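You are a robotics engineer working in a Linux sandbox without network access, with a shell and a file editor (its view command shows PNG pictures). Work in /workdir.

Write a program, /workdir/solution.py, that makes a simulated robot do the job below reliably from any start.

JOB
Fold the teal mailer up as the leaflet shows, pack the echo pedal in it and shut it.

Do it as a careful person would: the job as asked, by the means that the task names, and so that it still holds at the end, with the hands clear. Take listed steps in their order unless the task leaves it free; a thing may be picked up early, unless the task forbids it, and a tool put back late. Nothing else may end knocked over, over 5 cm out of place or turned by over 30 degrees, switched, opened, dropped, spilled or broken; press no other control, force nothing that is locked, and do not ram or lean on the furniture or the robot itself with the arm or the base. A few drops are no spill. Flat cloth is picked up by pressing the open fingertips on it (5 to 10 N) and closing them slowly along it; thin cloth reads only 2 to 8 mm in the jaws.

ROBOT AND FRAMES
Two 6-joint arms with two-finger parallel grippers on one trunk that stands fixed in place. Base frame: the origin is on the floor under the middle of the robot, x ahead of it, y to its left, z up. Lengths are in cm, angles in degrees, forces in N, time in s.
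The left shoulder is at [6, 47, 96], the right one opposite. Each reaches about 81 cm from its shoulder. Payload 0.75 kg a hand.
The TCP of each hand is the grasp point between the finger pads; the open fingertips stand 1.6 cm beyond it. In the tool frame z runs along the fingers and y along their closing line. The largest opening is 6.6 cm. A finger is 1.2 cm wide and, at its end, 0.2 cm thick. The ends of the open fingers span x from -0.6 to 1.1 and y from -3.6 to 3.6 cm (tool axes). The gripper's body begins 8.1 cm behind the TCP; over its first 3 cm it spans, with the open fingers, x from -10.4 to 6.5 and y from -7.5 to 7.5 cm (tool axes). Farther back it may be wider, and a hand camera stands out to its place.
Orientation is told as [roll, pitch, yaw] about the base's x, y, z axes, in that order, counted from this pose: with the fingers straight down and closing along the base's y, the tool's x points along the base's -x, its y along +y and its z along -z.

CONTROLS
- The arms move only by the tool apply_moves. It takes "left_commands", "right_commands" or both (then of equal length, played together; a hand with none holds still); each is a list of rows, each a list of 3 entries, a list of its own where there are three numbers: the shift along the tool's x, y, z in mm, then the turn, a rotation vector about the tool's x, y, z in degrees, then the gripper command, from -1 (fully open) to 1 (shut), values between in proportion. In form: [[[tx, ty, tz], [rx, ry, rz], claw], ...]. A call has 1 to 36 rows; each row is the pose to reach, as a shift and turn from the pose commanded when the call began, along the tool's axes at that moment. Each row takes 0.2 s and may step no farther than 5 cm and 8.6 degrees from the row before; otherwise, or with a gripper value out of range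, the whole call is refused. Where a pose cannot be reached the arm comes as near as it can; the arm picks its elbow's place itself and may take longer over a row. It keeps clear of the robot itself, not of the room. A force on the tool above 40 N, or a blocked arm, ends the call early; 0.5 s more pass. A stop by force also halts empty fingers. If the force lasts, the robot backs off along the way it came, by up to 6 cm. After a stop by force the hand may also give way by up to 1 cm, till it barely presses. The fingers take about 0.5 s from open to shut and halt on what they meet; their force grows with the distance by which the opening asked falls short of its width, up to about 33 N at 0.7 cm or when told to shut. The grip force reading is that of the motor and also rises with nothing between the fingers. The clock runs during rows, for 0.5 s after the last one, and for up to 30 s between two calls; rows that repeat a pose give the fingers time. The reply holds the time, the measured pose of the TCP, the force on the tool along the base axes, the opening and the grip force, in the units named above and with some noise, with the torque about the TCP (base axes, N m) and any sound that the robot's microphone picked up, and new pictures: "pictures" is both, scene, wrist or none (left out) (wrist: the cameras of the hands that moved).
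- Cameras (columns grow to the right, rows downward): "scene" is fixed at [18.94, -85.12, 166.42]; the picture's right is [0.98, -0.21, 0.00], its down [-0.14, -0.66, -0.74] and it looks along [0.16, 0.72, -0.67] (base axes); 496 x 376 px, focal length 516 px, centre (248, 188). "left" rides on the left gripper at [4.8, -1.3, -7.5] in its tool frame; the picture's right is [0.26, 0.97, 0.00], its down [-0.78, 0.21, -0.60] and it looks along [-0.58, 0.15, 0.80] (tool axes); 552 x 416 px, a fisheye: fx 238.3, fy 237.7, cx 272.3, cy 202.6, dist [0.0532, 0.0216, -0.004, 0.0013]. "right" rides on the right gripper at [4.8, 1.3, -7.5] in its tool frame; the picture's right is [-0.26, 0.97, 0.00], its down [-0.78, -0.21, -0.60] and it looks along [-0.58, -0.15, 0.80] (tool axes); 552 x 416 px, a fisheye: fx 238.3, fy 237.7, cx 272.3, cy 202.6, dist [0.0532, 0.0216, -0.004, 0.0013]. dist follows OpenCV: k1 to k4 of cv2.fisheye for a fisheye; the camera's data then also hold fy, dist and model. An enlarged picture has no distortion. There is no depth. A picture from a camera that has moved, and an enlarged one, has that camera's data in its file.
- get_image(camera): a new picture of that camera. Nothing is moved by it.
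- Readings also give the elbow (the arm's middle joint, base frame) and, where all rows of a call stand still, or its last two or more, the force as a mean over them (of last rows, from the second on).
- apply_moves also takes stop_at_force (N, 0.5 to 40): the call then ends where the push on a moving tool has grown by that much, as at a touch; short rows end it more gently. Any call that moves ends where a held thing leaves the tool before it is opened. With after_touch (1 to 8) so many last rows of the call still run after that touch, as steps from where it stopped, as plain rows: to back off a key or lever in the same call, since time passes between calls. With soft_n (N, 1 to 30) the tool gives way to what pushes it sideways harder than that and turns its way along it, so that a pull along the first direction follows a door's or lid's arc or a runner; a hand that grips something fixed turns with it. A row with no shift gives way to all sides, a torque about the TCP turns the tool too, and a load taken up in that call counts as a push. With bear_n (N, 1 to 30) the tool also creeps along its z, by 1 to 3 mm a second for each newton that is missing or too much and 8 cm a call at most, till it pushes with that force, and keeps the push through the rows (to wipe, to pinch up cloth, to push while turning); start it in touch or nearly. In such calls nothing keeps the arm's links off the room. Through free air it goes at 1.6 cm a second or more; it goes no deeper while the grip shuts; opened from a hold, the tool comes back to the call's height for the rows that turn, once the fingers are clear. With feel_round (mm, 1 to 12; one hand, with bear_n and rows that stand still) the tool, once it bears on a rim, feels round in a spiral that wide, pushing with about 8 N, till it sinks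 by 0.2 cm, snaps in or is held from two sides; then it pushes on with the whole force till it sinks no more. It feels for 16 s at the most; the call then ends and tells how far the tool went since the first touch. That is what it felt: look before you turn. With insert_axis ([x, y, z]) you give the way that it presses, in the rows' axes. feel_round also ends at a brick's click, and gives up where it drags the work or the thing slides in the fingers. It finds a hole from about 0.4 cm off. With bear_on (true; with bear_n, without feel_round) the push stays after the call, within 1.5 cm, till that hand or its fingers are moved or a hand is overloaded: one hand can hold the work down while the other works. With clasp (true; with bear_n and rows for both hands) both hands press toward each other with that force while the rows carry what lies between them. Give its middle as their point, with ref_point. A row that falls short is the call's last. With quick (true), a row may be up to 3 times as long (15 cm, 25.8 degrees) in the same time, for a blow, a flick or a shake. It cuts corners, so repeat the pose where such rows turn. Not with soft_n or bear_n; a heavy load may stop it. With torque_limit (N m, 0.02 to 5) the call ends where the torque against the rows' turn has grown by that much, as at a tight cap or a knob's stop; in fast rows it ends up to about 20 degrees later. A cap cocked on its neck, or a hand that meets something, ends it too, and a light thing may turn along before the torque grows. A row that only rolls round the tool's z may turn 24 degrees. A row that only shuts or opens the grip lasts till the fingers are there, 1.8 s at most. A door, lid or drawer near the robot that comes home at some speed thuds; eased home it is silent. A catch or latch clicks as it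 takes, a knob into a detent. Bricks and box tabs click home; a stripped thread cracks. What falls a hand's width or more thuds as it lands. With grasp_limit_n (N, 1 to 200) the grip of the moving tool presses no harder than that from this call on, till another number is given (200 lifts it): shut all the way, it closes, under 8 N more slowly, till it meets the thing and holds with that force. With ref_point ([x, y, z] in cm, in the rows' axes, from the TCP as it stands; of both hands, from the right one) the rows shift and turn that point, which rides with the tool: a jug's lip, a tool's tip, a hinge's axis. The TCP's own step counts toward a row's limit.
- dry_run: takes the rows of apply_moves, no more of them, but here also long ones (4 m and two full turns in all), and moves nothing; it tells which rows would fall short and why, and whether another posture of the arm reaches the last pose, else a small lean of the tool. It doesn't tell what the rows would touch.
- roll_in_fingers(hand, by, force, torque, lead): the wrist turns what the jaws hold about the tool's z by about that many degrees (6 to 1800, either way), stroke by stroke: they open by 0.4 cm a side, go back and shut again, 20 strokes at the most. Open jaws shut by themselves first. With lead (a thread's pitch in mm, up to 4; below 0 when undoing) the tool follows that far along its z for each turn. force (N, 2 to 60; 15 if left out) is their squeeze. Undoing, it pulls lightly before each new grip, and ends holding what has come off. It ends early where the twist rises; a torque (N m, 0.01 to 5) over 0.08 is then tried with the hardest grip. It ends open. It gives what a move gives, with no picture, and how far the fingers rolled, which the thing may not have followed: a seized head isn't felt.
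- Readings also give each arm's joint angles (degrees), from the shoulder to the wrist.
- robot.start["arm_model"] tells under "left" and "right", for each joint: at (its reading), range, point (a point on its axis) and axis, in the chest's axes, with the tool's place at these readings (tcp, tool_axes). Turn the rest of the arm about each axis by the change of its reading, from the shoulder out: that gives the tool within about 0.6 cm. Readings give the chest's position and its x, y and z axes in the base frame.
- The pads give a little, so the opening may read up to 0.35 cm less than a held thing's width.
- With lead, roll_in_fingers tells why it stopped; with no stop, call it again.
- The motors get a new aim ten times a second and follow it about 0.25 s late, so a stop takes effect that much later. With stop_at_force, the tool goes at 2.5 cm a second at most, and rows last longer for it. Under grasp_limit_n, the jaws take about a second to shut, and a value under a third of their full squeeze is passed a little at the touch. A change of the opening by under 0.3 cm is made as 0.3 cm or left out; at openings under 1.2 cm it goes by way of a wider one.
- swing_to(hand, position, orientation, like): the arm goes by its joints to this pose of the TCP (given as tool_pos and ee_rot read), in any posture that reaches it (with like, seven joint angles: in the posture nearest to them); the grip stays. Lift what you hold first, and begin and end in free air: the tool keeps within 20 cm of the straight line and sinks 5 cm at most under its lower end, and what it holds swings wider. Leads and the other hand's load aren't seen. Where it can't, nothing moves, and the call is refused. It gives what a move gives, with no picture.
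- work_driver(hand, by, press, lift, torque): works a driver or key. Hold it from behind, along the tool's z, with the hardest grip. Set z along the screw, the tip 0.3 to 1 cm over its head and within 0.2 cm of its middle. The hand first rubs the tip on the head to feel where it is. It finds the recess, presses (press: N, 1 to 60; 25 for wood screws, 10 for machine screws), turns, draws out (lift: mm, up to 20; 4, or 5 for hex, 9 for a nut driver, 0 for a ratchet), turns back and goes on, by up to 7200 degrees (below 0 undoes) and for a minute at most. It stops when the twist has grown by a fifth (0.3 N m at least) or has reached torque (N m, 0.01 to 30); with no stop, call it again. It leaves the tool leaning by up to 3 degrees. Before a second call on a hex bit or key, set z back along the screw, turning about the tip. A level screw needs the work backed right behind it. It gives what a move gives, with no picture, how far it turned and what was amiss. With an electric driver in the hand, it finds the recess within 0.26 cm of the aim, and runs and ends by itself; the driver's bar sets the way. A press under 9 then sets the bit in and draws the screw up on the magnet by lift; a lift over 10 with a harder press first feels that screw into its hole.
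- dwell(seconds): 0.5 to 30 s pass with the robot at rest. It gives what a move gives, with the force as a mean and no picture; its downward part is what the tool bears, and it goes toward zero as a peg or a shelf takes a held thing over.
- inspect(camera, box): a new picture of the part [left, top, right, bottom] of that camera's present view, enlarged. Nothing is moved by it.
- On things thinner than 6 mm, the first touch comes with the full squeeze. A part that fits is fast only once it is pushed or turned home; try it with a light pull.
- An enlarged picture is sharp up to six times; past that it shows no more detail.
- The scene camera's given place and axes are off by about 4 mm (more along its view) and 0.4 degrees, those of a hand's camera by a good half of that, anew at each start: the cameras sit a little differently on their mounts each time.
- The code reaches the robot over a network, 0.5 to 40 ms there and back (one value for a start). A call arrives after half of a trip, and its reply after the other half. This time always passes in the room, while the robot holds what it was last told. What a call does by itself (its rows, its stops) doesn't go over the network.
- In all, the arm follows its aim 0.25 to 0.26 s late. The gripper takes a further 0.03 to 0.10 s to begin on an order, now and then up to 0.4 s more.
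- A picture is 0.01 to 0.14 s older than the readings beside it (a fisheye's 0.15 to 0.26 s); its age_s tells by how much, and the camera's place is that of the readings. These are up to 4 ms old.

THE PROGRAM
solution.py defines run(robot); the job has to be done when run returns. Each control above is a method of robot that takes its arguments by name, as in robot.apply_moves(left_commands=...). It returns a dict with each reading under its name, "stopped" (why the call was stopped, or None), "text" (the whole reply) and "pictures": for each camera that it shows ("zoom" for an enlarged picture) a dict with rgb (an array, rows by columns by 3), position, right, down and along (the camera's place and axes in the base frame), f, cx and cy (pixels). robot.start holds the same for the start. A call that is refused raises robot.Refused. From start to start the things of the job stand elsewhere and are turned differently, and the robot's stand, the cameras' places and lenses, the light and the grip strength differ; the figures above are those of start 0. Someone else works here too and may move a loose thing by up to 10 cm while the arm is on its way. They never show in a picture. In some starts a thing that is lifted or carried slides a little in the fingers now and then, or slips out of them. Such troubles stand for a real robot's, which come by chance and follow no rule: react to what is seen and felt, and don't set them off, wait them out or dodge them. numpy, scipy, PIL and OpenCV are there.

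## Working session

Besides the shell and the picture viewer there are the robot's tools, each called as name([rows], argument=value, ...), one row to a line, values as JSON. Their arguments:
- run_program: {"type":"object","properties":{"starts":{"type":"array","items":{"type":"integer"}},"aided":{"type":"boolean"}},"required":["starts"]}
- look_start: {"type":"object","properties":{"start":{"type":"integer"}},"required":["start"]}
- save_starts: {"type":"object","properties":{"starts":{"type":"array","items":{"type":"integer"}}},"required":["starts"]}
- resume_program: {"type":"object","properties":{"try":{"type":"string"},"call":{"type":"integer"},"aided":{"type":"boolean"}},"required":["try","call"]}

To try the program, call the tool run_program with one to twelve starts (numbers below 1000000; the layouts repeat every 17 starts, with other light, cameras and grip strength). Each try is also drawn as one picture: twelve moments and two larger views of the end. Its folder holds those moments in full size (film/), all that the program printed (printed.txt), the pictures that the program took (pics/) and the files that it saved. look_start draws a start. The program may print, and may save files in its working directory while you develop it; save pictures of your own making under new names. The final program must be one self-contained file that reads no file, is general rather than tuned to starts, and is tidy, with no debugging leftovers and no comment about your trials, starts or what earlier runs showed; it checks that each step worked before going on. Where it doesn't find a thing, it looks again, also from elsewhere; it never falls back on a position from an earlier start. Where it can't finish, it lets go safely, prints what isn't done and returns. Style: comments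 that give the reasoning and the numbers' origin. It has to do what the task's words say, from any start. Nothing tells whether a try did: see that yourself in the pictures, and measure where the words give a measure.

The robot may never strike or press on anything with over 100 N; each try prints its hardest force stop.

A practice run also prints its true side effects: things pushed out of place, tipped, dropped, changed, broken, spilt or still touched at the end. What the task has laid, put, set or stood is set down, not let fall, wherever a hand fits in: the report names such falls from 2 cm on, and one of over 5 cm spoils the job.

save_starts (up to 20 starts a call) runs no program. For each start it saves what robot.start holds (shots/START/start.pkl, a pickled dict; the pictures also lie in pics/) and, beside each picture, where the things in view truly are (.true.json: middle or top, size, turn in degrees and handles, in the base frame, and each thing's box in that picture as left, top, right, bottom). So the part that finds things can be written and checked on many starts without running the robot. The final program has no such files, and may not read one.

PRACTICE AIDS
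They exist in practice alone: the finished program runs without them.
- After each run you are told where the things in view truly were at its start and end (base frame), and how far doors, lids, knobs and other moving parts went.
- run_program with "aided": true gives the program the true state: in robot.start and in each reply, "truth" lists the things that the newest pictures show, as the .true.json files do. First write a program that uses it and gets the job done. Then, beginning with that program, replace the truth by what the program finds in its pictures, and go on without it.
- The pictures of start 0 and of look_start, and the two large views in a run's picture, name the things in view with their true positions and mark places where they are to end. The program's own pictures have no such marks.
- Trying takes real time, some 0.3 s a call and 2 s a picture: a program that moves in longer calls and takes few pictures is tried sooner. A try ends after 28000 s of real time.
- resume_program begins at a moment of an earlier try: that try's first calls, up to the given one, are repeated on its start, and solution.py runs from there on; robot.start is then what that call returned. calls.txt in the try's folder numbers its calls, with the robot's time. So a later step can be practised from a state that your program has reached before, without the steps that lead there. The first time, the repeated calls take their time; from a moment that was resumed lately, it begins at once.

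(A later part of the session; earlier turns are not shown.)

run_program(starts=[0,3,5,8,11,14,16,7], aided=true)

```text
start 0: the program ran to its end; ended at 627 s after 291 calls; force stops 1, the hardest at 46 N; side effects: none; picture: runs/039_start0/film.png
truly, at the start (base frame, cm): teal mailer middle [32.8, 9.0, 74.1], turned -76.0 degrees; echo pedal middle [58.2, -22.6, 76.1], turned 115.0 degrees; teal mailer inside top [33.2, 9.1, 74.3], turned -76.0 degrees; teal mailer left outer wall middle [29.7, 21.2, 74.1], turned to -0.0 degrees (shut 90.0, open 0.0); teal mailer back wall middle [41.2, 11.1, 74.1], turned to -0.0 degrees (shut 90.0, open 0.0); teal mailer front wall middle [24.4, 6.9, 74.1], turned to 0.0 degrees (shut 90.0, open 0.0); teal mailer left back ear middle [38.1, 22.8, 74.1], turned to 0.0 degrees (shut 90.0, open 0.0); teal mailer left wall top middle [28.9, 24.2, 74.1], turned to 0.0 degrees (shut 90.0, open 0.0); teal mailer left front ear middle [21.6, 18.6, 74.1], turned to -0.0 degrees (shut 90.0, open 0.0); teal mailer left inner wall middle [28.2, 27.2, 74.1], turned to 0.0 degrees (shut 90.0, open 0.0); teal mailer right outer wall middle [35.9, -3.2, 74.1], turned to -0.0 degrees (shut 90.0, open 0.0); teal mailer lid middle [49.4, 13.2, 74.1], turned to -0.0 degrees (shut 90.0, open 0.0); teal mailer left lid wing middle [46.9, 23.6, 74.1], turned to 0.0 degrees (shut 90.0, open 0.0); teal mailer right back ear middle [44.0, -0.6, 74.1], turned to 0.0 degrees (shut 90.0, open 0.0); teal mailer right front ear middle [27.5, -4.8, 74.1], turned to -0.0 degrees (shut 90.0, open 0.0); teal mailer right wall top middle [36.7, -6.2, 74.1], turned to 0.0 degrees (shut 90.0, open 0.0)
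truly, at the end (base frame, cm): teal mailer right wall top middle [33.3, -7.8, 79.6], turned to 92.2 degrees (shut 90.0, open 0.0); teal mailer left wall top middle [34.3, 11.2, 79.6], turned to 91.5 degrees (shut 90.0, open 0.0); teal mailer right lid wing middle [33.3, -7.0, 77.4], turned to 89.3 degrees (shut 90.0, open 0.0); teal mailer right outer wall middle [33.2, -8.1, 76.9], turned to 89.5 degrees (shut 90.0, open 0.0); teal mailer right inner wall middle [33.3, -7.4, 76.9], turned to 87.0 degrees (shut 90.0, open 0.0); teal mailer left lid wing middle [34.2, 10.3, 77.4], turned to 91.9 degrees (shut 90.0, open 0.0); teal mailer left outer wall middle [34.3, 11.5, 76.9], turned to 89.5 degrees (shut 90.0, open 0.0); teal mailer left inner wall middle [34.3, 10.8, 76.9], turned to 87.7 degrees (shut 90.0, open 0.0); teal mailer lid middle [33.8, 1.7, 79.4], turned to 90.9 degrees (shut 90.0, open 0.0); teal mailer front wall middle [27.8, 2.0, 76.9], turned to 88.1 degrees (shut 90.0, open 0.0); teal mailer tuck flap middle [28.2, 2.0, 76.8], turned to 88.6 degrees (shut 90.0, open 0.0); teal mailer back wall middle [39.6, 1.4, 76.9], turned to 91.4 degrees (shut 90.0, open 0.0)
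truly, parts that move: teal mailer left outer wall turns from 90 (shut) to 0 (open) degrees: -0 at the start, -0.1 to 90.4 on the way, 89.5 at the end; teal mailer back wall turns from 90 (shut) to 0 (open) degrees: -0 at the start, -0 to 144.9 on the way, 91.4 at the end; teal mailer front wall turns from 90 (shut) to 0 (open) degrees: 0 at the start, 0 to 144.3 on the way, 88.1 at the end; teal mailer left back ear turns from 90 (shut) to 0 (open) degrees: 0 at the start, -22.2 to 147.5 on the way, 89.5 at the end; teal mailer left wall top turns from 90 (shut) to 0 (open) degrees: 0 at the start, 0 to 98.3 on the way, 91.5 at the end; teal mailer left front ear turns from 90 (shut) to 0 (open) degrees: -0 at the start, -23.2 to 151.5 on the way, 89.5 at the end; teal mailer left inner wall turns from 90 (shut) to 0 (open) degrees: 0 at the start, 0 to 109.7 on the way, 87.7 at the end; teal mailer right outer wall turns from 90 (shut) to 0 (open) degrees: -0 at the start, -0.1 to 90.6 on the way, 89.5 at the end
DONE 17

start 3: the program ran to its end; ended at 610 s after 281 calls; force stops 0; side effects: none; picture: runs/039_start3/film.png
truly, at the start (base frame, cm): teal mailer middle [35.9, 0.0, 74.1], turned -117.0 degrees; echo pedal middle [59.6, -21.4, 76.1], turned -81.0 degrees; teal mailer inside top [36.3, -0.2, 74.3], turned -117.0 degrees; teal mailer right lid wing middle [46.6, -17.3, 74.1], turned to 0.0 degrees (shut 90.0, open 0.0); teal mailer right back ear middle [38.1, -14.7, 74.1], turned to 0.0 degrees (shut 90.0, open 0.0); teal mailer right inner wall middle [27.5, -16.8, 74.1], turned to 0.0 degrees (shut 90.0, open 0.0); teal mailer right wall top middle [28.9, -14.1, 74.1], turned to 0.0 degrees (shut 90.0, open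 0.0); teal mailer lid middle [51.3, -7.7, 74.1], turned to -0.0 degrees (shut 90.0, open 0.0); teal mailer front wall middle [28.2, 3.8, 74.1], turned to 0.0 degrees (shut 90.0, open 0.0); teal mailer tuck flap middle [58.5, -11.3, 74.1], turned to -0.0 degrees (shut 90.0, open 0.0); teal mailer right outer wall middle [30.3, -11.3, 74.1], turned to -0.0 degrees (shut 90.0, open 0.0); teal mailer left front ear middle [33.7, 14.6, 74.1], turned to -0.0 degrees (shut 90.0, open 0.0); teal mailer back wall middle [43.7, -3.9, 74.1], turned to -0.0 degrees (shut 90.0, open 0.0); teal mailer left outer wall middle [41.5, 11.2, 74.1], turned to -0.0 degrees (shut 90.0, open 0.0); teal mailer left wall top middle [42.9, 14.0, 74.1], turned to 0.0 degrees (shut 90.0, open 0.0); teal mailer right front ear middle [22.9, -7.0, 74.1], turned to -0.0 degrees (shut 90.0, open 0.0)
truly, at the end (base frame, cm): teal mailer right wall top middle [33.3, -7.7, 79.6], turned to 91.2 degrees (shut 90.0, open 0.0); teal mailer left wall top middle [34.6, 11.3, 79.7], turned to 85.1 degrees (shut 90.0, open 0.0); teal mailer right lid wing middle [33.3, -6.9, 77.4], turned to 89.9 degrees (shut 90.0, open 0.0); teal mailer right outer wall middle [33.3, -8.0, 76.9], turned to 89.5 degrees (shut 90.0, open 0.0); teal mailer right inner wall middle [33.4, -7.3, 76.9], turned to 88.1 degrees (shut 90.0, open 0.0); teal mailer left lid wing middle [34.5, 10.4, 77.4], turned to 90.8 degrees (shut 90.0, open 0.0); teal mailer left outer wall middle [34.6, 11.6, 76.9], turned to 89.5 degrees (shut 90.0, open 0.0); teal mailer left inner wall middle [34.6, 10.9, 77.0], turned to 94.1 degrees (shut 90.0, open 0.0); teal mailer lid middle [34.0, 1.8, 79.4], turned to 90.9 degrees (shut 90.0, open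 0.0); teal mailer front wall middle [28.0, 2.2, 76.9], turned to 89.0 degrees (shut 90.0, open 0.0); teal mailer tuck flap middle [28.3, 2.2, 76.8], turned to 88.6 degrees (shut 90.0, open 0.0); teal mailer back wall middle [39.8, 1.4, 76.9], turned to 91.4 degrees (shut 90.0, open 0.0)
truly, parts that move: teal mailer right lid wing turns from 90 (shut) to 0 (open) degrees: 0 at the start, 0 to 157.5 on the way, 89.9 at the end; teal mailer right back ear turns from 90 (shut) to 0 (open) degrees: 0 at the start, -16.4 to 150.4 on the way, 89.5 at the end; teal mailer right inner wall turns from 90 (shut) to 0 (open) degrees: 0 at the start, -0.1 to 110.7 on the way, 88.1 at the end; teal mailer right wall top turns from 90 (shut) to 0 (open) degrees: 0 at the start, -0.1 to 94.6 on the way, 91.2 at the end; teal mailer lid turns from 90 (shut) to 0 (open) degrees: -0 at the start, -2.4 to 90.9 on the way, 90.9 at the end; teal mailer front wall turns from 90 (shut) to 0 (open) degrees: 0 at the start, 0 to 144.7 on the way, 89 at the end; teal mailer tuck flap turns from 90 (shut) to 0 (open) degrees: -0 at the start, -0 to 121.2 on the way, 88.6 at the end; teal mailer right outer wall turns from 90 (shut) to 0 (open) degrees: -0 at the start, -0.1 to 90.5 on the way, 89.5 at the end
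DONE 16

start 5: the program ran to its end; ended at 655 s after 300 calls; force stops 0; side effects: none; picture: runs/039_start5/film.png
truly, at the start (base frame, cm): teal mailer middle [34.3, 7.0, 74.1], turned -116.0 degrees; echo pedal middle [57.5, -24.1, 76.1], turned -72.0 degrees; teal mailer inside top [34.7, 6.8, 74.3], turned -116.0 degrees; teal mailer right back ear middle [36.6, -7.6, 74.1], turned to 0.0 degrees (shut 90.0, open 0.0); teal mailer right inner wall middle [26.0, -9.8, 74.1], turned to 0.0 degrees (shut 90.0, open 0.0); teal mailer right wall top middle [27.4, -7.0, 74.1], turned to 0.0 degrees (shut 90.0, open 0.0); teal mailer right outer wall middle [28.7, -4.3, 74.1], turned to -0.0 degrees (shut 90.0, open 0.0); teal mailer front wall middle [26.6, 10.8, 74.1], turned to 0.0 degrees (shut 90.0, open 0.0); teal mailer right lid wing middle [45.1, -10.3, 74.1], turned to 0.0 degrees (shut 90.0, open 0.0); teal mailer left front ear middle [32.1, 21.6, 74.1], turned to -0.0 degrees (shut 90.0, open 0.0); teal mailer right front ear middle [21.3, 0.0, 74.1], turned to -0.0 degrees (shut 90.0, open 0.0); teal mailer left outer wall middle [40.0, 18.3, 74.1], turned to -0.0 degrees (shut 90.0, open 0.0); teal mailer back wall middle [42.1, 3.1, 74.1], turned to -0.0 degrees (shut 90.0, open 0.0); teal mailer left wall top middle [41.3, 21.0, 74.1], turned to 0.0 degrees (shut 90.0, open 0.0); teal mailer lid middle [49.7, -0.6, 74.1], turned to -0.0 degrees (shut 90.0, open 0.0); teal mailer left back ear middle [47.4, 14.0, 74.1], turned to 0.0 degrees (shut 90.0, open 0.0)
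truly, at the end (base frame, cm): teal mailer right wall top middle [34.5, -7.6, 79.6], turned to 91.8 degrees (shut 90.0, open 0.0); teal mailer left wall top middle [35.4, 11.4, 79.7], turned to 87.7 degrees (shut 90.0, open 0.0); teal mailer right lid wing middle [34.5, -6.8, 77.4], turned to 89.4 degrees (shut 90.0, open 0.0); teal mailer right outer wall middle [34.5, -8.0, 76.9], turned to 89.5 degrees (shut 90.0, open 0.0); teal mailer left lid wing middle [35.3, 10.6, 77.4], turned to 89.1 degrees (shut 90.0, open 0.0); teal mailer right inner wall middle [34.5, -7.2, 76.9], turned to 87.5 degrees (shut 90.0, open 0.0); teal mailer left outer wall middle [35.4, 11.7, 76.9], turned to 89.5 degrees (shut 90.0, open 0.0); teal mailer left inner wall middle [35.4, 11.0, 77.0], turned to 91.5 degrees (shut 90.0, open 0.0); teal mailer lid middle [34.9, 1.9, 79.4], turned to 90.9 degrees (shut 90.0, open 0.0); teal mailer front wall middle [29.0, 2.2, 76.9], turned to 89.0 degrees (shut 90.0, open 0.0); teal mailer tuck flap middle [29.3, 2.1, 76.8], turned to 88.6 degrees (shut 90.0, open 0.0); teal mailer back wall middle [40.8, 1.6, 76.9], turned to 91.4 degrees (shut 90.0, open 0.0)
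truly, parts that move: teal mailer right back ear turns from 90 (shut) to 0 (open) degrees: 0 at the start, -19.2 to 153.3 on the way, 89.5 at the end; teal mailer right inner wall turns from 90 (shut) to 0 (open) degrees: 0 at the start, -0.1 to 111.3 on the way, 87.5 at the end; teal mailer right wall top turns from 90 (shut) to 0 (open) degrees: 0 at the start, 0 to 96.6 on the way, 91.8 at the end; teal mailer right outer wall turns from 90 (shut) to 0 (open) degrees: -0 at the start, -0.1 to 90.4 on the way, 89.5 at the end; teal mailer front wall turns from 90 (shut) to 0 (open) degrees: 0 at the start, -0.2 to 143.8 on the way, 89 at the end; teal mailer right lid wing turns from 90 (shut) to 0 (open) degrees: 0 at the start, 0 to 155.3 on the way, 89.4 at the end; teal mailer left front ear turns from 90 (shut) to 0 (open) degrees: -0 at the start, -23.4 to 148.9 on the way, 89.5 at the end; teal mailer right front ear turns from 90 (shut) to 0 (open) degrees: -0 at the start, -16.6 to 149.5 on the way, 89.5 at the end
DONE 17

start 8: the program ran to its end; ended at 603 s after 278 calls; force stops 0; side effects: none; picture: runs/039_start8/film.png
truly, at the start (base frame, cm): teal mailer middle [31.5, -6.5, 74.1], turned -61.0 degrees; echo pedal middle [52.9, -24.3, 76.1], turned 166.0 degrees; teal mailer inside top [31.8, -6.3, 74.3], turned -61.0 degrees; teal mailer right inner wall middle [40.6, -22.8, 74.1], turned to 0.0 degrees (shut 90.0, open 0.0); teal mailer right wall top middle [39.1, -20.2, 74.1], turned to 0.0 degrees (shut 90.0, open 0.0); teal mailer right front ear middle [29.9, -21.2, 74.1], turned to -0.0 degrees (shut 90.0, open 0.0); teal mailer right outer wall middle [37.6, -17.5, 74.1], turned to -0.0 degrees (shut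 90.0, open 0.0); teal mailer left outer wall middle [25.3, 4.5, 74.1], turned to -0.0 degrees (shut 90.0, open 0.0); teal mailer left back ear middle [33.0, 8.2, 74.1], turned to 0.0 degrees (shut 90.0, open 0.0); teal mailer left wall top middle [23.8, 7.2, 74.1], turned to 0.0 degrees (shut 90.0, open 0.0); teal mailer left inner wall middle [22.4, 9.8, 74.1], turned to 0.0 degrees (shut 90.0, open 0.0); teal mailer left front ear middle [18.1, -0.1, 74.1], turned to -0.0 degrees (shut 90.0, open 0.0); teal mailer back wall middle [39.0, -2.3, 74.1], turned to -0.0 degrees (shut 90.0, open 0.0); teal mailer right back ear middle [44.8, -12.9, 74.1], turned to 0.0 degrees (shut 90.0, open 0.0); teal mailer front wall middle [23.9, -10.7, 74.1], turned to 0.0 degrees (shut 90.0, open 0.0); teal mailer left lid wing middle [41.4, 11.3, 74.1], turned to 0.0 degrees (shut 90.0, open 0.0)
truly, at the end (base frame, cm): teal mailer right wall top middle [34.1, -7.2, 79.7], turned to 85.6 degrees (shut 90.0, open 0.0); teal mailer left wall top middle [35.3, 11.8, 79.7], turned to 88.7 degrees (shut 90.0, open 0.0); teal mailer right lid wing middle [34.1, -6.4, 77.4], turned to 90.0 degrees (shut 90.0, open 0.0); teal mailer right outer wall middle [34.1, -7.6, 76.9], turned to 89.5 degrees (shut 90.0, open 0.0); teal mailer left lid wing middle [35.2, 10.9, 77.4], turned to 90.9 degrees (shut 90.0, open 0.0); teal mailer right inner wall middle [34.1, -6.8, 77.0], turned to 93.7 degrees (shut 90.0, open 0.0); teal mailer left outer wall middle [35.3, 12.1, 76.9], turned to 89.5 degrees (shut 90.0, open 0.0); teal mailer left inner wall middle [35.2, 11.4, 77.0], turned to 90.5 degrees (shut 90.0, open 0.0); teal mailer lid middle [34.7, 2.3, 79.4], turned to 90.9 degrees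 (shut 90.0, open 0.0); teal mailer front wall middle [28.7, 2.6, 76.9], turned to 88.9 degrees (shut 90.0, open 0.0); teal mailer tuck flap middle [29.0, 2.6, 76.8], turned to 88.7 degrees (shut 90.0, open 0.0); teal mailer back wall middle [40.5, 1.9, 76.9], turned to 91.4 degrees (shut 90.0, open 0.0); mailer leaflet middle [74.8, 12.5, 87.3], turned -86.0 degrees
truly, parts that move: teal mailer right inner wall turns from 90 (shut) to 0 (open) degrees: 0 at the start, 0 to 109.3 on the way, 93.7 at the end; teal mailer right wall top turns from 90 (shut) to 0 (open) degrees: 0 at the start, -0.1 to 95.9 on the way, 85.6 at the end; teal mailer right front ear turns from 90 (shut) to 0 (open) degrees: -0 at the start, -17.9 to 151.2 on the way, 89.5 at the end; teal mailer right outer wall turns from 90 (shut) to 0 (open) degrees: -0 at the start, -0.1 to 90.5 on the way, 89.5 at the end; teal mailer left outer wall turns from 90 (shut) to 0 (open) degrees: -0 at the start, -0.1 to 90.5 on the way, 89.5 at the end; teal mailer left back ear turns from 90 (shut) to 0 (open) degrees: 0 at the start, -23 to 149.1 on the way, 89.5 at the end; teal mailer left wall top turns from 90 (shut) to 0 (open) degrees: 0 at the start, 0 to 97.8 on the way, 88.7 at the end; teal mailer left inner wall turns from 90 (shut) to 0 (open) degrees: 0 at the start, 0 to 108.5 on the way, 90.5 at the end
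DONE 16

start 11: the program ran to its end; ended at 602 s after 278 calls; force stops 0; side effects: none; picture: runs/039_start11/film.png
truly, at the start (base frame, cm): teal mailer middle [29.7, -6.5, 74.1], turned -54.0 degrees; echo pedal middle [54.3, -24.2, 76.1], turned -100.0 degrees; teal mailer inside top [30.0, -6.3, 74.3], turned -54.0 degrees; teal mailer back wall middle [36.7, -1.4, 74.1], turned to -0.0 degrees (shut 90.0, open 0.0); teal mailer left back ear middle [29.5, 8.3, 74.1], turned to 0.0 degrees (shut 90.0, open 0.0); teal mailer right inner wall middle [40.7, -21.7, 74.1], turned to 0.0 degrees (shut 90.0, open 0.0); teal mailer lid middle [43.6, 3.6, 74.1], turned to -0.0 degrees (shut 90.0, open 0.0); teal mailer left lid wing middle [37.4, 12.3, 74.1], turned to 0.0 degrees (shut 90.0, open 0.0); teal mailer right wall top middle [38.9, -19.2, 74.1], turned to 0.0 degrees (shut 90.0, open 0.0); teal mailer left outer wall middle [22.3, 3.7, 74.1], turned to -0.0 degrees (shut 90.0, open 0.0); teal mailer right outer wall middle [37.1, -16.7, 74.1], turned to -0.0 degrees (shut 90.0, open 0.0); teal mailer left wall top middle [20.5, 6.2, 74.1], turned to 0.0 degrees (shut 90.0, open 0.0); teal mailer right front ear middle [29.9, -21.3, 74.1], turned to -0.0 degrees (shut 90.0, open 0.0); teal mailer tuck flap middle [50.2, 8.3, 74.1], turned to -0.0 degrees (shut 90.0, open 0.0); teal mailer left inner wall middle [18.7, 8.7, 74.1], turned to 0.0 degrees (shut 90.0, open 0.0); teal mailer right lid wing middle [50.0, -5.0, 74.1], turned to 0.0 degrees (shut 90.0, open 0.0)
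truly, at the end (base frame, cm): teal mailer right wall top middle [33.4, -7.8, 79.7], turned to 89.8 degrees (shut 90.0, open 0.0); teal mailer left wall top middle [34.5, 11.3, 79.7], turned to 86.0 degrees (shut 90.0, open 0.0); teal mailer right lid wing middle [33.4, -6.9, 77.4], turned to 89.8 degrees (shut 90.0, open 0.0); teal mailer left lid wing middle [34.4, 10.4, 77.4], turned to 92.2 degrees (shut 90.0, open 0.0); teal mailer right outer wall middle [33.4, -8.1, 76.9], turned to 89.5 degrees (shut 90.0, open 0.0); teal mailer left outer wall middle [34.5, 11.6, 76.9], turned to 89.5 degrees (shut 90.0, open 0.0); teal mailer right inner wall middle [33.5, -7.4, 77.0], turned to 89.5 degrees (shut 90.0, open 0.0); teal mailer left inner wall middle [34.4, 10.9, 77.0], turned to 93.2 degrees (shut 90.0, open 0.0); teal mailer lid middle [34.0, 1.8, 79.4], turned to 90.9 degrees (shut 90.0, open 0.0); teal mailer front wall middle [28.0, 2.1, 76.9], turned to 88.9 degrees (shut 90.0, open 0.0); teal mailer tuck flap middle [28.3, 2.1, 76.8], turned to 88.7 degrees (shut 90.0, open 0.0); teal mailer back wall middle [39.8, 1.4, 76.9], turned to 91.4 degrees (shut 90.0, open 0.0); mailer leaflet middle [73.2, 10.2, 87.3], turned -95.0 degrees
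truly, parts that move: teal mailer back wall turns from 90 (shut) to 0 (open) degrees: -0 at the start, -0 to 144.2 on the way, 91.4 at the end; teal mailer left back ear turns from 90 (shut) to 0 (open) degrees: 0 at the start, -23.5 to 149 on the way, 89.5 at the end; teal mailer right inner wall turns from 90 (shut) to 0 (open) degrees: 0 at the start, 0 to 110.6 on the way, 89.5 at the end; teal mailer lid turns from 90 (shut) to 0 (open) degrees: -0 at the start, -3.1 to 90.9 on the way, 90.9 at the end; teal mailer left lid wing turns from 90 (shut) to 0 (open) degrees: 0 at the start, 0 to 159.5 on the way, 92.2 at the end; teal mailer right wall top turns from 90 (shut) to 0 (open) degrees: 0 at the start, -0.1 to 97.9 on the way, 89.8 at the end; teal mailer left outer wall turns from 90 (shut) to 0 (open) degrees: -0 at the start, -0.1 to 90.5 on the way, 89.5 at the end; teal mailer right outer wall turns from 90 (shut) to 0 (open) degrees: -0 at the start, -0.1 to 90.4 on the way, 89.5 at the end
DONE 16

start 14: the program ran to its end; ended at 616 s after 284 calls; force stops 0; side effects: none; picture: runs/039_start14/film.png
truly, at the start (base frame, cm): teal mailer middle [30.4, -1.0, 74.1], turned -117.0 degrees; echo pedal middle [55.8, -24.8, 76.1], turned -17.0 degrees; teal mailer inside top [30.8, -1.1, 74.3], turned -117.0 degrees; teal mailer left outer wall middle [36.1, 10.3, 74.1], turned to -0.0 degrees (shut 90.0, open 0.0); teal mailer left wall top middle [37.4, 13.1, 74.1], turned to 0.0 degrees (shut 90.0, open 0.0); teal mailer left back ear middle [43.5, 6.0, 74.1], turned to 0.0 degrees (shut 90.0, open 0.0); teal mailer left front ear middle [28.2, 13.7, 74.1], turned to -0.0 degrees (shut 90.0, open 0.0); teal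 mailer left inner wall middle [38.8, 15.8, 74.1], turned to 0.0 degrees (shut 90.0, open 0.0); teal mailer back wall middle [38.2, -4.8, 74.1], turned to -0.0 degrees (shut 90.0, open 0.0); teal mailer front wall middle [22.7, 2.9, 74.1], turned to 0.0 degrees (shut 90.0, open 0.0); teal mailer right lid wing middle [41.1, -18.3, 74.1], turned to 0.0 degrees (shut 90.0, open 0.0); teal mailer left lid wing middle [50.7, 0.9, 74.1], turned to 0.0 degrees (shut 90.0, open 0.0); teal mailer right back ear middle [32.6, -15.6, 74.1], turned to 0.0 degrees (shut 90.0, open 0.0); teal mailer lid middle [45.7, -8.6, 74.1], turned to -0.0 degrees (shut 90.0, open 0.0); teal mailer right outer wall middle [24.8, -12.2, 74.1], turned to -0.0 degrees (shut 90.0, open 0.0); teal mailer right inner wall middle [22.0, -17.7, 74.1], turned to 0.0 degrees (shut 90.0, open 0.0)
truly, at the end (base frame, cm): teal mailer right wall top middle [33.6, -7.5, 79.7], turned to 83.8 degrees (shut 90.0, open 0.0); teal mailer left wall top middle [34.8, 11.5, 79.7], turned to 83.7 degrees (shut 90.0, open 0.0); teal mailer right lid wing middle [33.6, -6.7, 77.4], turned to 88.9 degrees (shut 90.0, open 0.0); teal mailer left lid wing middle [34.7, 10.8, 77.4], turned to 88.9 degrees (shut 90.0, open 0.0); teal mailer right outer wall middle [33.6, -7.8, 76.9], turned to 89.5 degrees (shut 90.0, open 0.0); teal mailer left outer wall middle [34.8, 11.9, 76.9], turned to 89.5 degrees (shut 90.0, open 0.0); teal mailer right inner wall middle [33.7, -7.1, 77.0], turned to 95.4 degrees (shut 90.0, open 0.0); teal mailer left inner wall middle [34.7, 11.2, 77.0], turned to 95.5 degrees (shut 90.0, open 0.0); teal mailer lid middle [34.2, 2.0, 79.4], turned to 90.9 degrees (shut 90.0, open 0.0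); teal mailer front wall middle [28.3, 2.4, 76.9], turned to 89.0 degrees (shut 90.0, open 0.0); teal mailer tuck flap middle [28.6, 2.4, 76.8], turned to 88.6 degrees (shut 90.0, open 0.0); teal mailer back wall middle [40.0, 1.7, 76.9], turned to 91.4 degrees (shut 90.0, open 0.0)
truly, parts that move: teal mailer left outer wall turns from 90 (shut) to 0 (open) degrees: -0 at the start, -0.1 to 90.5 on the way, 89.5 at the end; teal mailer left wall top turns from 90 (shut) to 0 (open) degrees: 0 at the start, 0 to 93 on the way, 83.7 at the end; teal mailer left back ear turns from 90 (shut) to 0 (open) degrees: 0 at the start, -22.2 to 150 on the way, 89.5 at the end; teal mailer left front ear turns from 90 (shut) to 0 (open) degrees: -0 at the start, -22.9 to 148.1 on the way, 89.5 at the end; teal mailer left inner wall turns from 90 (shut) to 0 (open) degrees: 0 at the start, 0 to 110.1 on the way, 95.5 at the end; teal mailer back wall turns from 90 (shut) to 0 (open) degrees: -0 at the start, -0 to 143.1 on the way, 91.4 at the end; teal mailer front wall turns from 90 (shut) to 0 (open) degrees: 0 at the start, 0 to 143.5 on the way, 89 at the end; teal mailer right lid wing turns from 90 (shut) to 0 (open) degrees: 0 at the start, 0 to 153.5 on the way, 88.9 at the end
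DONE 17

start 16: the program ran to its end; ended at 108 s after 55 calls; force stops 1, the hardest at 48 N; side effects: none; picture: runs/039_start16/film.png
truly, at the start (base frame, cm): teal mailer middle [37.0, 1.3, 74.1], turned -120.0 degrees; echo pedal middle [64.0, -16.9, 76.1], turned -179.0 degrees; teal mailer inside top [37.3, 1.1, 74.3], turned -120.0 degrees; teal mailer front wall middle [29.5, 5.7, 74.1], turned to 0.0 degrees (shut 90.0, open 0.0); teal mailer left front ear middle [35.8, 16.0, 74.1], turned to -0.0 degrees (shut 90.0, open 0.0); teal mailer right back ear middle [38.2, -13.5, 74.1], turned to 0.0 degrees (shut 90.0, open 0.0); teal mailer left outer wall middle [43.4, 12.2, 74.1], turned to -0.0 degrees (shut 90.0, open 0.0); teal mailer right lid wing middle [46.5, -16.7, 74.1], turned to 0.0 degrees (shut 90.0, open 0.0); teal mailer right wall top middle [29.0, -12.2, 74.1], turned to 0.0 degrees (shut 90.0, open 0.0); teal mailer right inner wall middle [27.5, -14.8, 74.1], turned to 0.0 degrees (shut 90.0, open 0.0); teal mailer right outer wall middle [30.6, -9.6, 74.1], turned to -0.0 degrees (shut 90.0, open 0.0); teal mailer left wall top middle [44.9, 14.8, 74.1], turned to 0.0 degrees (shut 90.0, open 0.0); teal mailer left inner wall middle [46.5, 17.4, 74.1], turned to 0.0 degrees (shut 90.0, open 0.0); teal mailer back wall middle [44.4, -3.1, 74.1], turned to -0.0 degrees (shut 90.0, open 0.0); teal mailer left back ear middle [50.5, 7.4, 74.1], turned to 0.0 degrees (shut 90.0, open 0.0); teal mailer right front ear middle [23.5, -4.8, 74.1], turned to -0.0 degrees (shut 90.0, open 0.0)
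truly, at the end (base frame, cm): teal mailer middle [33.5, 2.7, 74.1], turned -96.0 degrees; echo pedal middle [64.0, -16.9, 76.1], turned -179.0 degrees; teal mailer inside top [33.9, 2.7, 74.3], turned -96.0 degrees; teal mailer left back ear middle [43.2, 13.9, 74.2], turned to 0.5 degrees (shut 90.0, open 0.0); teal mailer left inner wall middle [35.4, 21.3, 74.2], turned to 0.0 degrees (shut 90.0, open 0.0); teal mailer left wall top middle [35.1, 18.3, 74.2], turned to 0.1 degrees (shut 90.0, open 0.0); teal mailer left lid wing middle [51.8, 11.6, 74.2], turned to 0.1 degrees (shut 90.0, open 0.0); teal mailer left outer wall middle [34.8, 15.2, 74.2], turned to 0.0 degrees (shut 90.0, open 0.0); teal mailer right inner wall middle [31.7, -15.9, 74.2], turned to -0.0 degrees (shut 90.0, open 0.0); teal mailer right wall top middle [32.0, -12.9, 74.2], turned to -0.0 degrees (shut 90.0, open 0.0); teal mailer right outer wall middle [32.3, -9.8, 74.2], turned to 0.0 degrees (shut 90.0, open 0.0); teal mailer right front ear middle [23.9, -8.5, 74.2], turned to 0.0 degrees (shut 90.0, open 0.0); teal mailer right back ear middle [40.8, -10.2, 74.2], turned to 0.1 degrees (shut 90.0, open 0.0); teal mailer back wall middle [42.2, 1.8, 74.1], turned to -0.0 degrees (shut 90.0, open 0.0); teal mailer left front ear middle [26.3, 15.6, 74.2], turned to 0.0 degrees (shut 90.0, open 0.0); teal mailer lid middle [50.6, 1.0, 74.2], turned to 0.0 degrees (shut 90.0, open 0.0)
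truly, parts that move: teal mailer front wall turns from 90 (shut) to 0 (open) degrees: 0 at the start, 0 to 0 on the way, 0 at the end; teal mailer left front ear turns from 90 (shut) to 0 (open) degrees: -0 at the start, -0 to -0 on the way, 0 at the end; teal mailer right back ear turns from 90 (shut) to 0 (open) degrees: 0 at the start, -0.1 to 0.1 on the way, 0.1 at the end; teal mailer left outer wall turns from 90 (shut) to 0 (open) degrees: -0 at the start, -0 to -0 on the way, 0 at the end; teal mailer right lid wing turns from 90 (shut) to 0 (open) degrees: 0 at the start, 0 to 0.2 on the way, 0.2 at the end; teal mailer right wall top turns from 90 (shut) to 0 (open) degrees: 0 at the start, 0 to 0 on the way, -0 at the end; teal mailer right inner wall turns from 90 (shut) to 0 (open) degrees: 0 at the start, 0 to 0 on the way, -0 at the end; teal mailer right outer wall turns from 90 (shut) to 0 (open) degrees: -0 at the start, -0 to 0.1 on the way, 0 at the end
FAIL Stopped('stopped in row 6 (left hand): the force on the tool passed its limit at 4 ('move the mailer to raise the back wall',)

start 7: the program ran to its end; ended at 698 s after 330 calls; force stops 2, the hardest at 46 N; side effects: none; picture: runs/039_start7/film.png
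truly, at the start (base frame, cm): teal mailer middle [31.0, -0.5, 74.1], turned -85.0 degrees; echo pedal middle [52.3, -21.7, 76.1], turned -93.0 degrees; teal mailer inside top [31.4, -0.4, 74.3], turned -85.0 degrees; teal mailer right inner wall middle [32.5, -19.1, 74.1], turned to 0.0 degrees (shut 90.0, open 0.0); teal mailer left back ear middle [38.5, 12.3, 74.1], turned to 0.0 degrees (shut 90.0, open 0.0); teal mailer left outer wall middle [29.9, 12.1, 74.1], turned to -0.0 degrees (shut 90.0, open 0.0); teal mailer right wall top middle [32.3, -16.1, 74.1], turned to 0.0 degrees (shut 90.0, open 0.0); teal mailer left wall top middle [29.7, 15.2, 74.1], turned to 0.0 degrees (shut 90.0, open 0.0); teal mailer back wall middle [39.6, 0.2, 74.1], turned to -0.0 degrees (shut 90.0, open 0.0); teal mailer right back ear middle [40.5, -11.8, 74.1], turned to 0.0 degrees (shut 90.0, open 0.0); teal mailer left inner wall middle [29.4, 18.2, 74.1], turned to 0.0 degrees (shut 90.0, open 0.0); teal mailer right outer wall middle [32.0, -13.0, 74.1], turned to -0.0 degrees (shut 90.0, open 0.0); teal mailer left lid wing middle [47.3, 11.6, 74.1], turned to 0.0 degrees (shut 90.0, open 0.0); teal mailer left front ear middle [21.5, 10.9, 74.1], turned to -0.0 degrees (shut 90.0, open 0.0); teal mailer lid middle [48.1, 0.9, 74.1], turned to -0.0 degrees (shut 90.0, open 0.0); teal mailer front wall middle [22.4, -1.2, 74.1], turned to 0.0 degrees (shut 90.0, open 0.0)
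truly, at the end (base frame, cm): teal mailer middle [30.2, 14.4, 80.0], turned -82.0 degrees; echo pedal middle [36.5, 0.4, 76.1], turned -172.0 degrees; teal mailer inside top [30.4, 14.4, 79.6], turned -82.0 degrees; teal mailer right outer wall middle [34.4, 5.1, 80.0], turned to 89.5 degrees (shut 90.0, open 0.0); teal mailer left outer wall middle [31.5, 24.6, 80.0], turned to 89.5 degrees (shut 90.0, open 0.0); teal mailer right inner wall middle [34.3, 5.8, 80.0], turned to 91.8 degrees (shut 90.0, open 0.0); teal mailer left inner wall middle [31.7, 23.9, 80.0], turned to 91.4 degrees (shut 90.0, open 0.0); teal mailer front wall middle [32.9, 14.8, 85.9], turned to 91.4 degrees (shut 90.0, open 0.0); teal mailer left lid wing middle [39.9, 26.7, 74.3], turned to 1.1 degrees (shut 90.0, open 0.0); teal mailer right lid wing middle [43.0, 5.5, 74.2], turned to -0.0 degrees (shut 90.0, open 0.0); teal mailer lid middle [41.3, 16.0, 74.2], turned to 0.3 degrees (shut 90.0, open 0.0); teal mailer tuck flap middle [49.4, 17.2, 74.3], turned to -0.0 degrees (shut 90.0, open 0.0); reel deck wind button middle [18.2, 67.5, 89.4], slid to -0.0 (shut 0.0, open 0.2); reel deck zero button middle [30.8, 67.5, 89.4], slid to -0.0 (shut 0.0, open 0.2); reel deck rewind button middle [14.0, 67.5, 89.4], slid to -0.0 (shut 0.0, open 0.2)
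truly, parts that move: teal mailer right inner wall turns from 90 (shut) to 0 (open) degrees: 0 at the start, -1.2 to 109.3 on the way, 91.8 at the end; teal mailer left back ear turns from 90 (shut) to 0 (open) degrees: 0 at the start, -22.9 to 150.3 on the way, 89.5 at the end; teal mailer left outer wall turns from 90 (shut) to 0 (open) degrees: -0 at the start, -0.1 to 90.4 on the way, 89.5 at the end; teal mailer right wall top turns from 90 (shut) to 0 (open) degrees: 0 at the start, -1.9 to 93.4 on the way, 88.1 at the end; teal mailer left wall top turns from 90 (shut) to 0 (open) degrees: 0 at the start, 0 to 96.8 on the way, 87.9 at the end; teal mailer back wall turns from 90 (shut) to 0 (open) degrees: -0 at the start, -0 to 143.9 on the way, 85 at the end; teal mailer right back ear turns from 90 (shut) to 0 (open) degrees: 0 at the start, -17.7 to 142.6 on the way, 89.5 at the end; teal mailer left inner wall turns from 90 (shut) to 0 (open) degrees: 0 at the start, 0 to 108.9 on the way, 91.4 at the end
FAIL AssertionError() 21 ('move the mailer to pack the pedal',)
```

```bash
cd /workdir; cat runs/039_start16/notes.txt | cut -c1-220; echo ------; cat runs/039_start7/notes.txt | cut -c1-200
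```

```text
  cal [36.98 1.30 h-30.4] 
  cal [36.98 1.30 h-30.4] 
cal 4117 4179 [ 0.97 -0.1  -0.  ] -0.1227954414249055
== move the mailer to raise the back wall t22
  >> 12 left hand out of reach, approached as far as the arm can: row 4 (row 4: joint 2 at its end (1 is at the shoulder); short by 1.5 cm and 1.0 degrees)
  >> 13 left hand out of reach, approached as far as the arm can: row 2 (row 2: joint 2 at its end (1 is at the shoulder); short by 1.0 cm and 1.0 degrees)
17 look [33.96 2.25 h-8.7] 
== move the mailer to raise the back wall t40
25 look [33.25 2.18 h-5.5] 
== raise the back wall t55
table left 0.1842991023795122
    36 up [33.6 2.8 h-5] l[-1.  0.4 0.3]F[-3 2 -1] r[0.6 0.3 0.2]F[ 0 -3 26] w6.59
    42 clamped l[-1.  0.4 0.4]F[ 6 -1 -1] r[0.6 0.3 0.2]F[-1 -4 26] w0.00
  >> 45 left hand out of reach, approached as far as the arm can: row 6 (row 6: joint 2, 6 at its end (1 is at the shoulder); short by 0.8 cm and 0.0 degrees)
  >> 46 left hand out of reach, approached as far as the arm can: row 1 (row 1: joint 2, 6 at its end (1 is at the shoulder); short by 1.1 cm and 6.0 degrees)
  >> 47 left hand out of reach, approached as far as the arm can: row 2 (row 2: joint 2 at its end (1 is at the shoulder); short by 1.1 cm and 1.0 degrees)
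47 look [33.55 2.70 h-5.6] 
== move the mailer to raise the back wall t96
  >> 50 left hand out of reach, approached as far as the arm can: row 2 (row 2: joint 6 at its end (1 is at the shoulder); short by 1.9 cm and 1.0 degrees)
  >> 52 left hand out of reach, approached as far as the arm can: row 8 (row 8: joint 6 at its end (1 is at the shoulder); short by 1.0 cm and 1.0 degrees)
  >> 53 left hand out of reach, approached as far as the arm can: row 4 (row 4: joint 6 at its end (1 is at the shoulder); short by 2.0 cm and 1.0 degrees)
  >> 54 left hand out of reach, approached as far as the arm can: row 7 (row 7: joint 6 at its end (1 is at the shoulder); short by 1.9 cm and 3.0 degrees)
  STOP 55 stopped in row 6 (left hand): the force on the tool passed its limit at 48 N (the readings are from after the 
Traceback (most recent call last):
  File "solution.py", line 1208, in run
    try: steps(J); print('DONE',len(J.done))
         ~~~~~^^^
  File "solution.py", line 1214, in steps
    J.work()
    ~~~~~~^^
  File "solution.py", line 1076, in work
    self.look()
    ~~~~~~~~~^^
  File "solution.py", line 1023, in look
    self.travel({hand: self.pose(hand, (-5, SIDE[hand] * 13, 19), lean(hand, 33, -3, -10), MAX_OPEN) for hand in HANDS},
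    ~~~~~~~~~~~^^^^^^^^^^^^^^^^^^^^^^^^^^^^^^^^^^^^^^^^^^^^^^^^^^^^^^^^^^^^^^^^^^^^^^^^^^^^^^^^^^^^^^^^^^^^^^^^^^^^^^^^^
  File "solution.py", line 632, in travel
    self.hands.play(paths, speed=20, turn_speed=40, **options)
    ~~~~~~~~~~~~~~~^^^^^^^^^^^^^^^^^^^^^^^^^^^^^^^^^^^^^^^^^^^
  File "solution.py", line 219, in play
    raise Stopped(why)
<run_path>.Stopped: stopped in row 6 (left hand): the force on the tool passed its limit at 48 N (the readings are from after the stop); the commanded pose is now the measured one

------
  cal [30.99 -0.47 h4.7] 
  cal [30.99 -0.46 h4.7] 
cal 3893 3958 [-0.36 -0.1   0.  ] -0.0972559341230097
== move the mailer to raise the back wall t23
17 look [32.98 0.90 h0.4] 
== raise the back wall t40
table left 0.25061933972857275
    28 up l.be43 l[0.7 0.9 0.5]F[-2 12 9] w6.60
    34 clamped w0.18
    39 folded [32.3 0.7 h-1] TILT2 front2 back144 l.be-23 r.be-18 w0.20
43 look [31.96 1.42 h-5.3] front1 back83 l.O1 l.fe1 l.be4 r.be-6
== move the mailer to raise the front wall t103
51 look [41.53 4.76 h-13.6] front1 back77 l.fe1 l.be3 r.be-6
== raise the front wall t119
table left 0.23628779885548568
    62 up l.fe51 w6.60
    68 clamped l.fe46 w0.18
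    73 folded [41.8 4.4 h-14] TILT2 front145 l.O2 l.fe-25 r.fe-19 w0.20
77 look [42.20 4.78 h-10.0] front85 back76 l.O1 l.fe4 l.be3 r.W1 r.fe-7 r.be-6?
== move the mailer to fold the left ears t178
85 look [42.38 8.48 h-2.2] front85 back74 l.fe4 l.be3? r.W1 r.fe-7 r.be-6
== fold the left ears t192
    95 left back ear back72 l.be150 w0.00
    103 left front ear front79 l.fe149 l.be87 w0.00
108 look [42.43 8.49 h-2.3] front77 back72 l.fe86 l.be87 r.fe-7 r.be-6
== fold the right ears t250
  pedal 115 [54.3, -16.9, 76.1] -96.0 0
  pedal 116 [47.8, -13.3, 76.5] -66.0 83
    118 right back ear [42.8 8.6 h-1] back83 r.be5 w0.00
  pedal 119 [48.9, -15.6, 76.2] 138.0 90
    126 right front ear r.fe157 w0.00
131 look [42.87 8.50 h-1.1] front73 back83 l.fe86 l.be87 r.fe91 r.be5
== fold the right ears t308
  pedal 138 [48.4, -13.5, 76.2] 111.0 90
  pedal 139 [47.1, -8.2, 76.6] 92.0 124
    141 right back ear [42.8 9.3 h-2] TILT1 back92 lid6 r.O-2 r.be23 r.wg8 l[0.4 0.8 0.2]F[-1 9 18] r[ 3.4 -2.2 1.5]F[ 4 -21  8] w0.00
  pedal 142 [41.9, -10.6, 76.5] -15.0 89
  pedal 143 [41.7, -11.4, 76.5] -17.0 89
146 look [40.40 9.38 h-12.2] front73 back83 lid-1 l.W1 l.fe86 l.be87 r.fe91 r.be10 r.wg-2
== move the mailer to fold the right ears t341
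  pedal 151 [45.3, -11.6, 76.5] -10.0 89
154 look [41.33 9.00 h-4.4] front73 back81 lid-1 l.W1 l.fe86 l.be87 r.fe91 r.be10 r.wg-1
== fold the right ears t354
  pedal 161 [46.5, -8.8, 76.5] 75.0 98
  pedal 162 [43.4, -5.4, 76.8] 98.0 126
    164 right back ear back71 r.be143 w0.00
  pedal 165 [43.2, -9.4, 76.5] -32.0 90
  pedal 166 [43.1, -10.2, 76.5] 67.0 90
169 look [41.36 8.99 h-4.5] front73 back71 lid-1 l.W1 l.fe86 l.be87 r.fe91 r.be82 r.wg-1
== move the mailer to roll the left side wall t385
  pedal 174 [40.0, -17.3, 76.5] 5.0 90
177 look [37.10 2.41 h-0.7] front73 back71 l.fe86 l.be87 r.fe91 r.be82 r.wg-1
== roll the left side wall t400
  pedal 183 [40.3, -17.4, 76.9] 4.0 88
    184 under TILT9 front81 l.O2 r.O-3 w6.60
  pedal 185 [39.9, -17.3, 76.5] 90.0 90
    188 raised front90 l.O78 l.W6 l.I5 l.fe89 r.O0 w6.60
    193 back TILT1 back92 lid8 l.O40 l.W1 l.I1 l.wg8 w0.00
    196 ready back84 lid1 l.fe86 w1.99
    199 over l.O90 l.W90 l.I20 l.fe90 l.be90 l.wg2 w4.46
    202 shut l.W71 l.I109 tab[9.19 0.29] l[-0.1 0.2 -0.6]F[ 3 -2 -6] w0.89
  heard 203 click, click
    204 slid l.W80 l.I101 tab[9.2 0.2] w0.85
    208 pressed l.W89 l.I91 tab[9.08 0.09] w0.00
211 look [37.09 2.45 h-0.6] front90 back84 lid1 l.O90 l.W89 l.I91 l.fe90? l.be90? l.wg2 r.fe91 r.be82 r.wg-1
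== roll the right side wall t465
    218 under [37.3 2.5 h-1] TILT1 r.O-7 r.W-2 w6.60
    222 raised r.O0 r.W-0 w6.60
    225 ready w1.99
  pedal 227 [41.8, -15.3, 76.5] -75.0 90
    228 over w4.62
    231 shut r.fe87 w0.65
    233 slid w0.68
    237 pressed r.fe84 w0.00
240 look [37.11 2.43 h-0.4] front90 back84 lid1 l.O90 l.W89 l.I91 l.fe90? l.be90? l.wg1 r.fe85 r.be82 r.wg-1
== roll the right side wall t519
    247 under [37.7 2.7 h-1] TILT7 front84 r.O-2 r.W1 l[-0.1 0.4 -0.6]F[ 1 0 -4] w6.60
  pedal 248 [44.6, -10.6, 76.6] 76.0 173
  pedal 249 [46.1, -9.2, 77.4] 83.0 157
    251 raised [37.7 2.9 h2] front90 r.O34 r.I20 r.be127 r[ 1. -1.9 -0.8]F[ -1 -21  0] w6.61
  pedal 252 [45.2, -9.9, 76.6] 82.0 173
    254 ready r.O7 r.W25 r.I8 w2.01
  STOP 256 stopped in row 19 (right hand): the arm was blocked; the commanded pose is now the measured one
  pedal 256 [48.8, -6.2, 77.1] 92.0 163
interrupted stopped in row 19 (right hand): the arm was blocked; the commanded pose is now the measured one
  pedal 257 [48.4, -6.8, 76.7] 101.0 170
  pedal 258 [48.1, -6.9, 76.1] 100.0 180
261 look [38.63 4.35 h2.1] front90 back84 l.O90 l.W88 l.I91 l.fe90? l.be90? l.wg1 r.O11 r.W28 r.I8 r.fe86 r.be82 r.wg-1
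== move the mailer to roll the right side wall t560
  pedal 265 [48.0, -7.7, 76.1] 115.0 180
267 look [36.71 2.01 h-0.0] front90 back84 l.O90 l.W88 l.I91 l.fe90? l.be90 l.wg1 r.O12 r.W27 r.I8 r.fe86 r.be82 r.wg-1
== roll the right side wall t576
    274 under TILT1 r.W21 r.I6 w6.60
    278 raised r.O54 r.W48 r.I13 r.fe87 w6.60
    281 ready r.O27 r.W28 r.I8 w1.99
    284 over r.O90 r.W89 r.I19 r.fe90 r.be90 w4.39
    287 shut r.W71 r.I109 tab[9.2 0.3] w0.87
    289 slid r.W80 r.I101 tab[9.2 0.2] w0.85
  heard 290 click, click
    293 pressed r.W89 r.I91 tab[9.16 0.09] w0.00
296 look [36.70 1.84 h-0.5] front90 back85 l.O90 l.W88 l.I91 l.fe90? l.be90 l.wg1 r.O90 r.W88 r.I91 r.fe90? r.be90? r.wg-1
== pack the pedal t630
grasp 0.94 (15, 0, -90)
width 4.35
  pedal 303 [48.0, -8.0, 77.7] 116.0 179
  pedal 304 [33.7, -20.1, 77.7] 179.0 175
    305 carried [30.3 7.9 h5] TILT85 w4.33
  pedal 306 [35.7, 1.7, 81.7] 179.0 175
  pedal 307 [35.7, 1.8, 76.6] 179.0 176
    309 down [31.0 16.7 h3] TILT85 w4.35
311 look [31.20 16.12 h-5.7 TILT85] front90 back85? lid1 l.O90 l.W88? l.I91? l.fe90 l.be90? l.wg1 r.O90 r.W88? r.I91? r.fe90? r.be90?
== move the mailer to pack the pedal t659
  STOP 312 stopped in row 12 (left hand): the force on the tool passed its limit at 46 N (the readings are from after the
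interrupted stopped in row 12 (left hand): the force on the tool passed its limit at 46 N (the readings are from after the stop); the commanded pose is now the measured one
317 look [30.13 16.99 h3.7 TILT90] front91 back85? lid1 l.O90 l.W88? l.I91 l.fe90? l.be90? l.wg1 r.O90 r.W88? r.I91 r.fe90? r.be90?
== move the mailer to pack the pedal t672
  pedal 318 [36.4, 0.8, 76.1] -176.0 180
MAILER MOVED 319 [31.72 15.09 h0.3 TILT90] front91 back85? l.O90 l.W88 l.I91 l.fe90? l.be90? l.wg1 r.O90 r.W88? r.I92 r.fe90? r.be90?
interrupted 
322 look [30.78 15.10 h7.7 TILT90] front91 back85? l.O90 l.W88? l.I91 l.fe90? l.be90? l.wg1 r.O90 r.W88? r.I92 r.fe90? r.be90?
== move the mailer to pack the pedal t683
  STOP 325 stopped in row 5 (left hand): the force on the tool passed its limit at 46 N (the readings are from after the 
interrupted stopped in row 5 (left hand): the force on the tool passed its limit at 46 N (the readings are from after the stop); the commanded pose is now the measured one
330 look [32.15 14.68 h8.2 TILT90] front91 back85? l.O90 l.W88? l.I91 l.fe90? l.be90? l.wg1 r.O90 r.W88? r.I92 r.fe90? r.be90?
== move the mailer to pack the pedal t698
Traceback (most recent call last):
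  File "solution.py", line 1208, in run
    try: steps(J); print('DONE',len(J.done))
         ~~~~~^^^
  File "solution.py", line 1214, in steps
    J.work()
    ~~~~~~^^
  File "solution.py", line 1068, in work
    self.begin(name)
    ~~~~~~~~~~^^^^^^
  File "solution.py", line 1169, in begin
    def begin(s,name): s.done+=(name,); log('==',name,f"t{s.hands.reply['t']:.0f}"); assert s.robot.stops<3 and len(s.done)<X.get('steps',30)
                                                                                            ^^^^^^^^^^^^^^^^^^^^^^^^^^^^^^^^^^^^^^^^^^^^^^^^^
AssertionError
```

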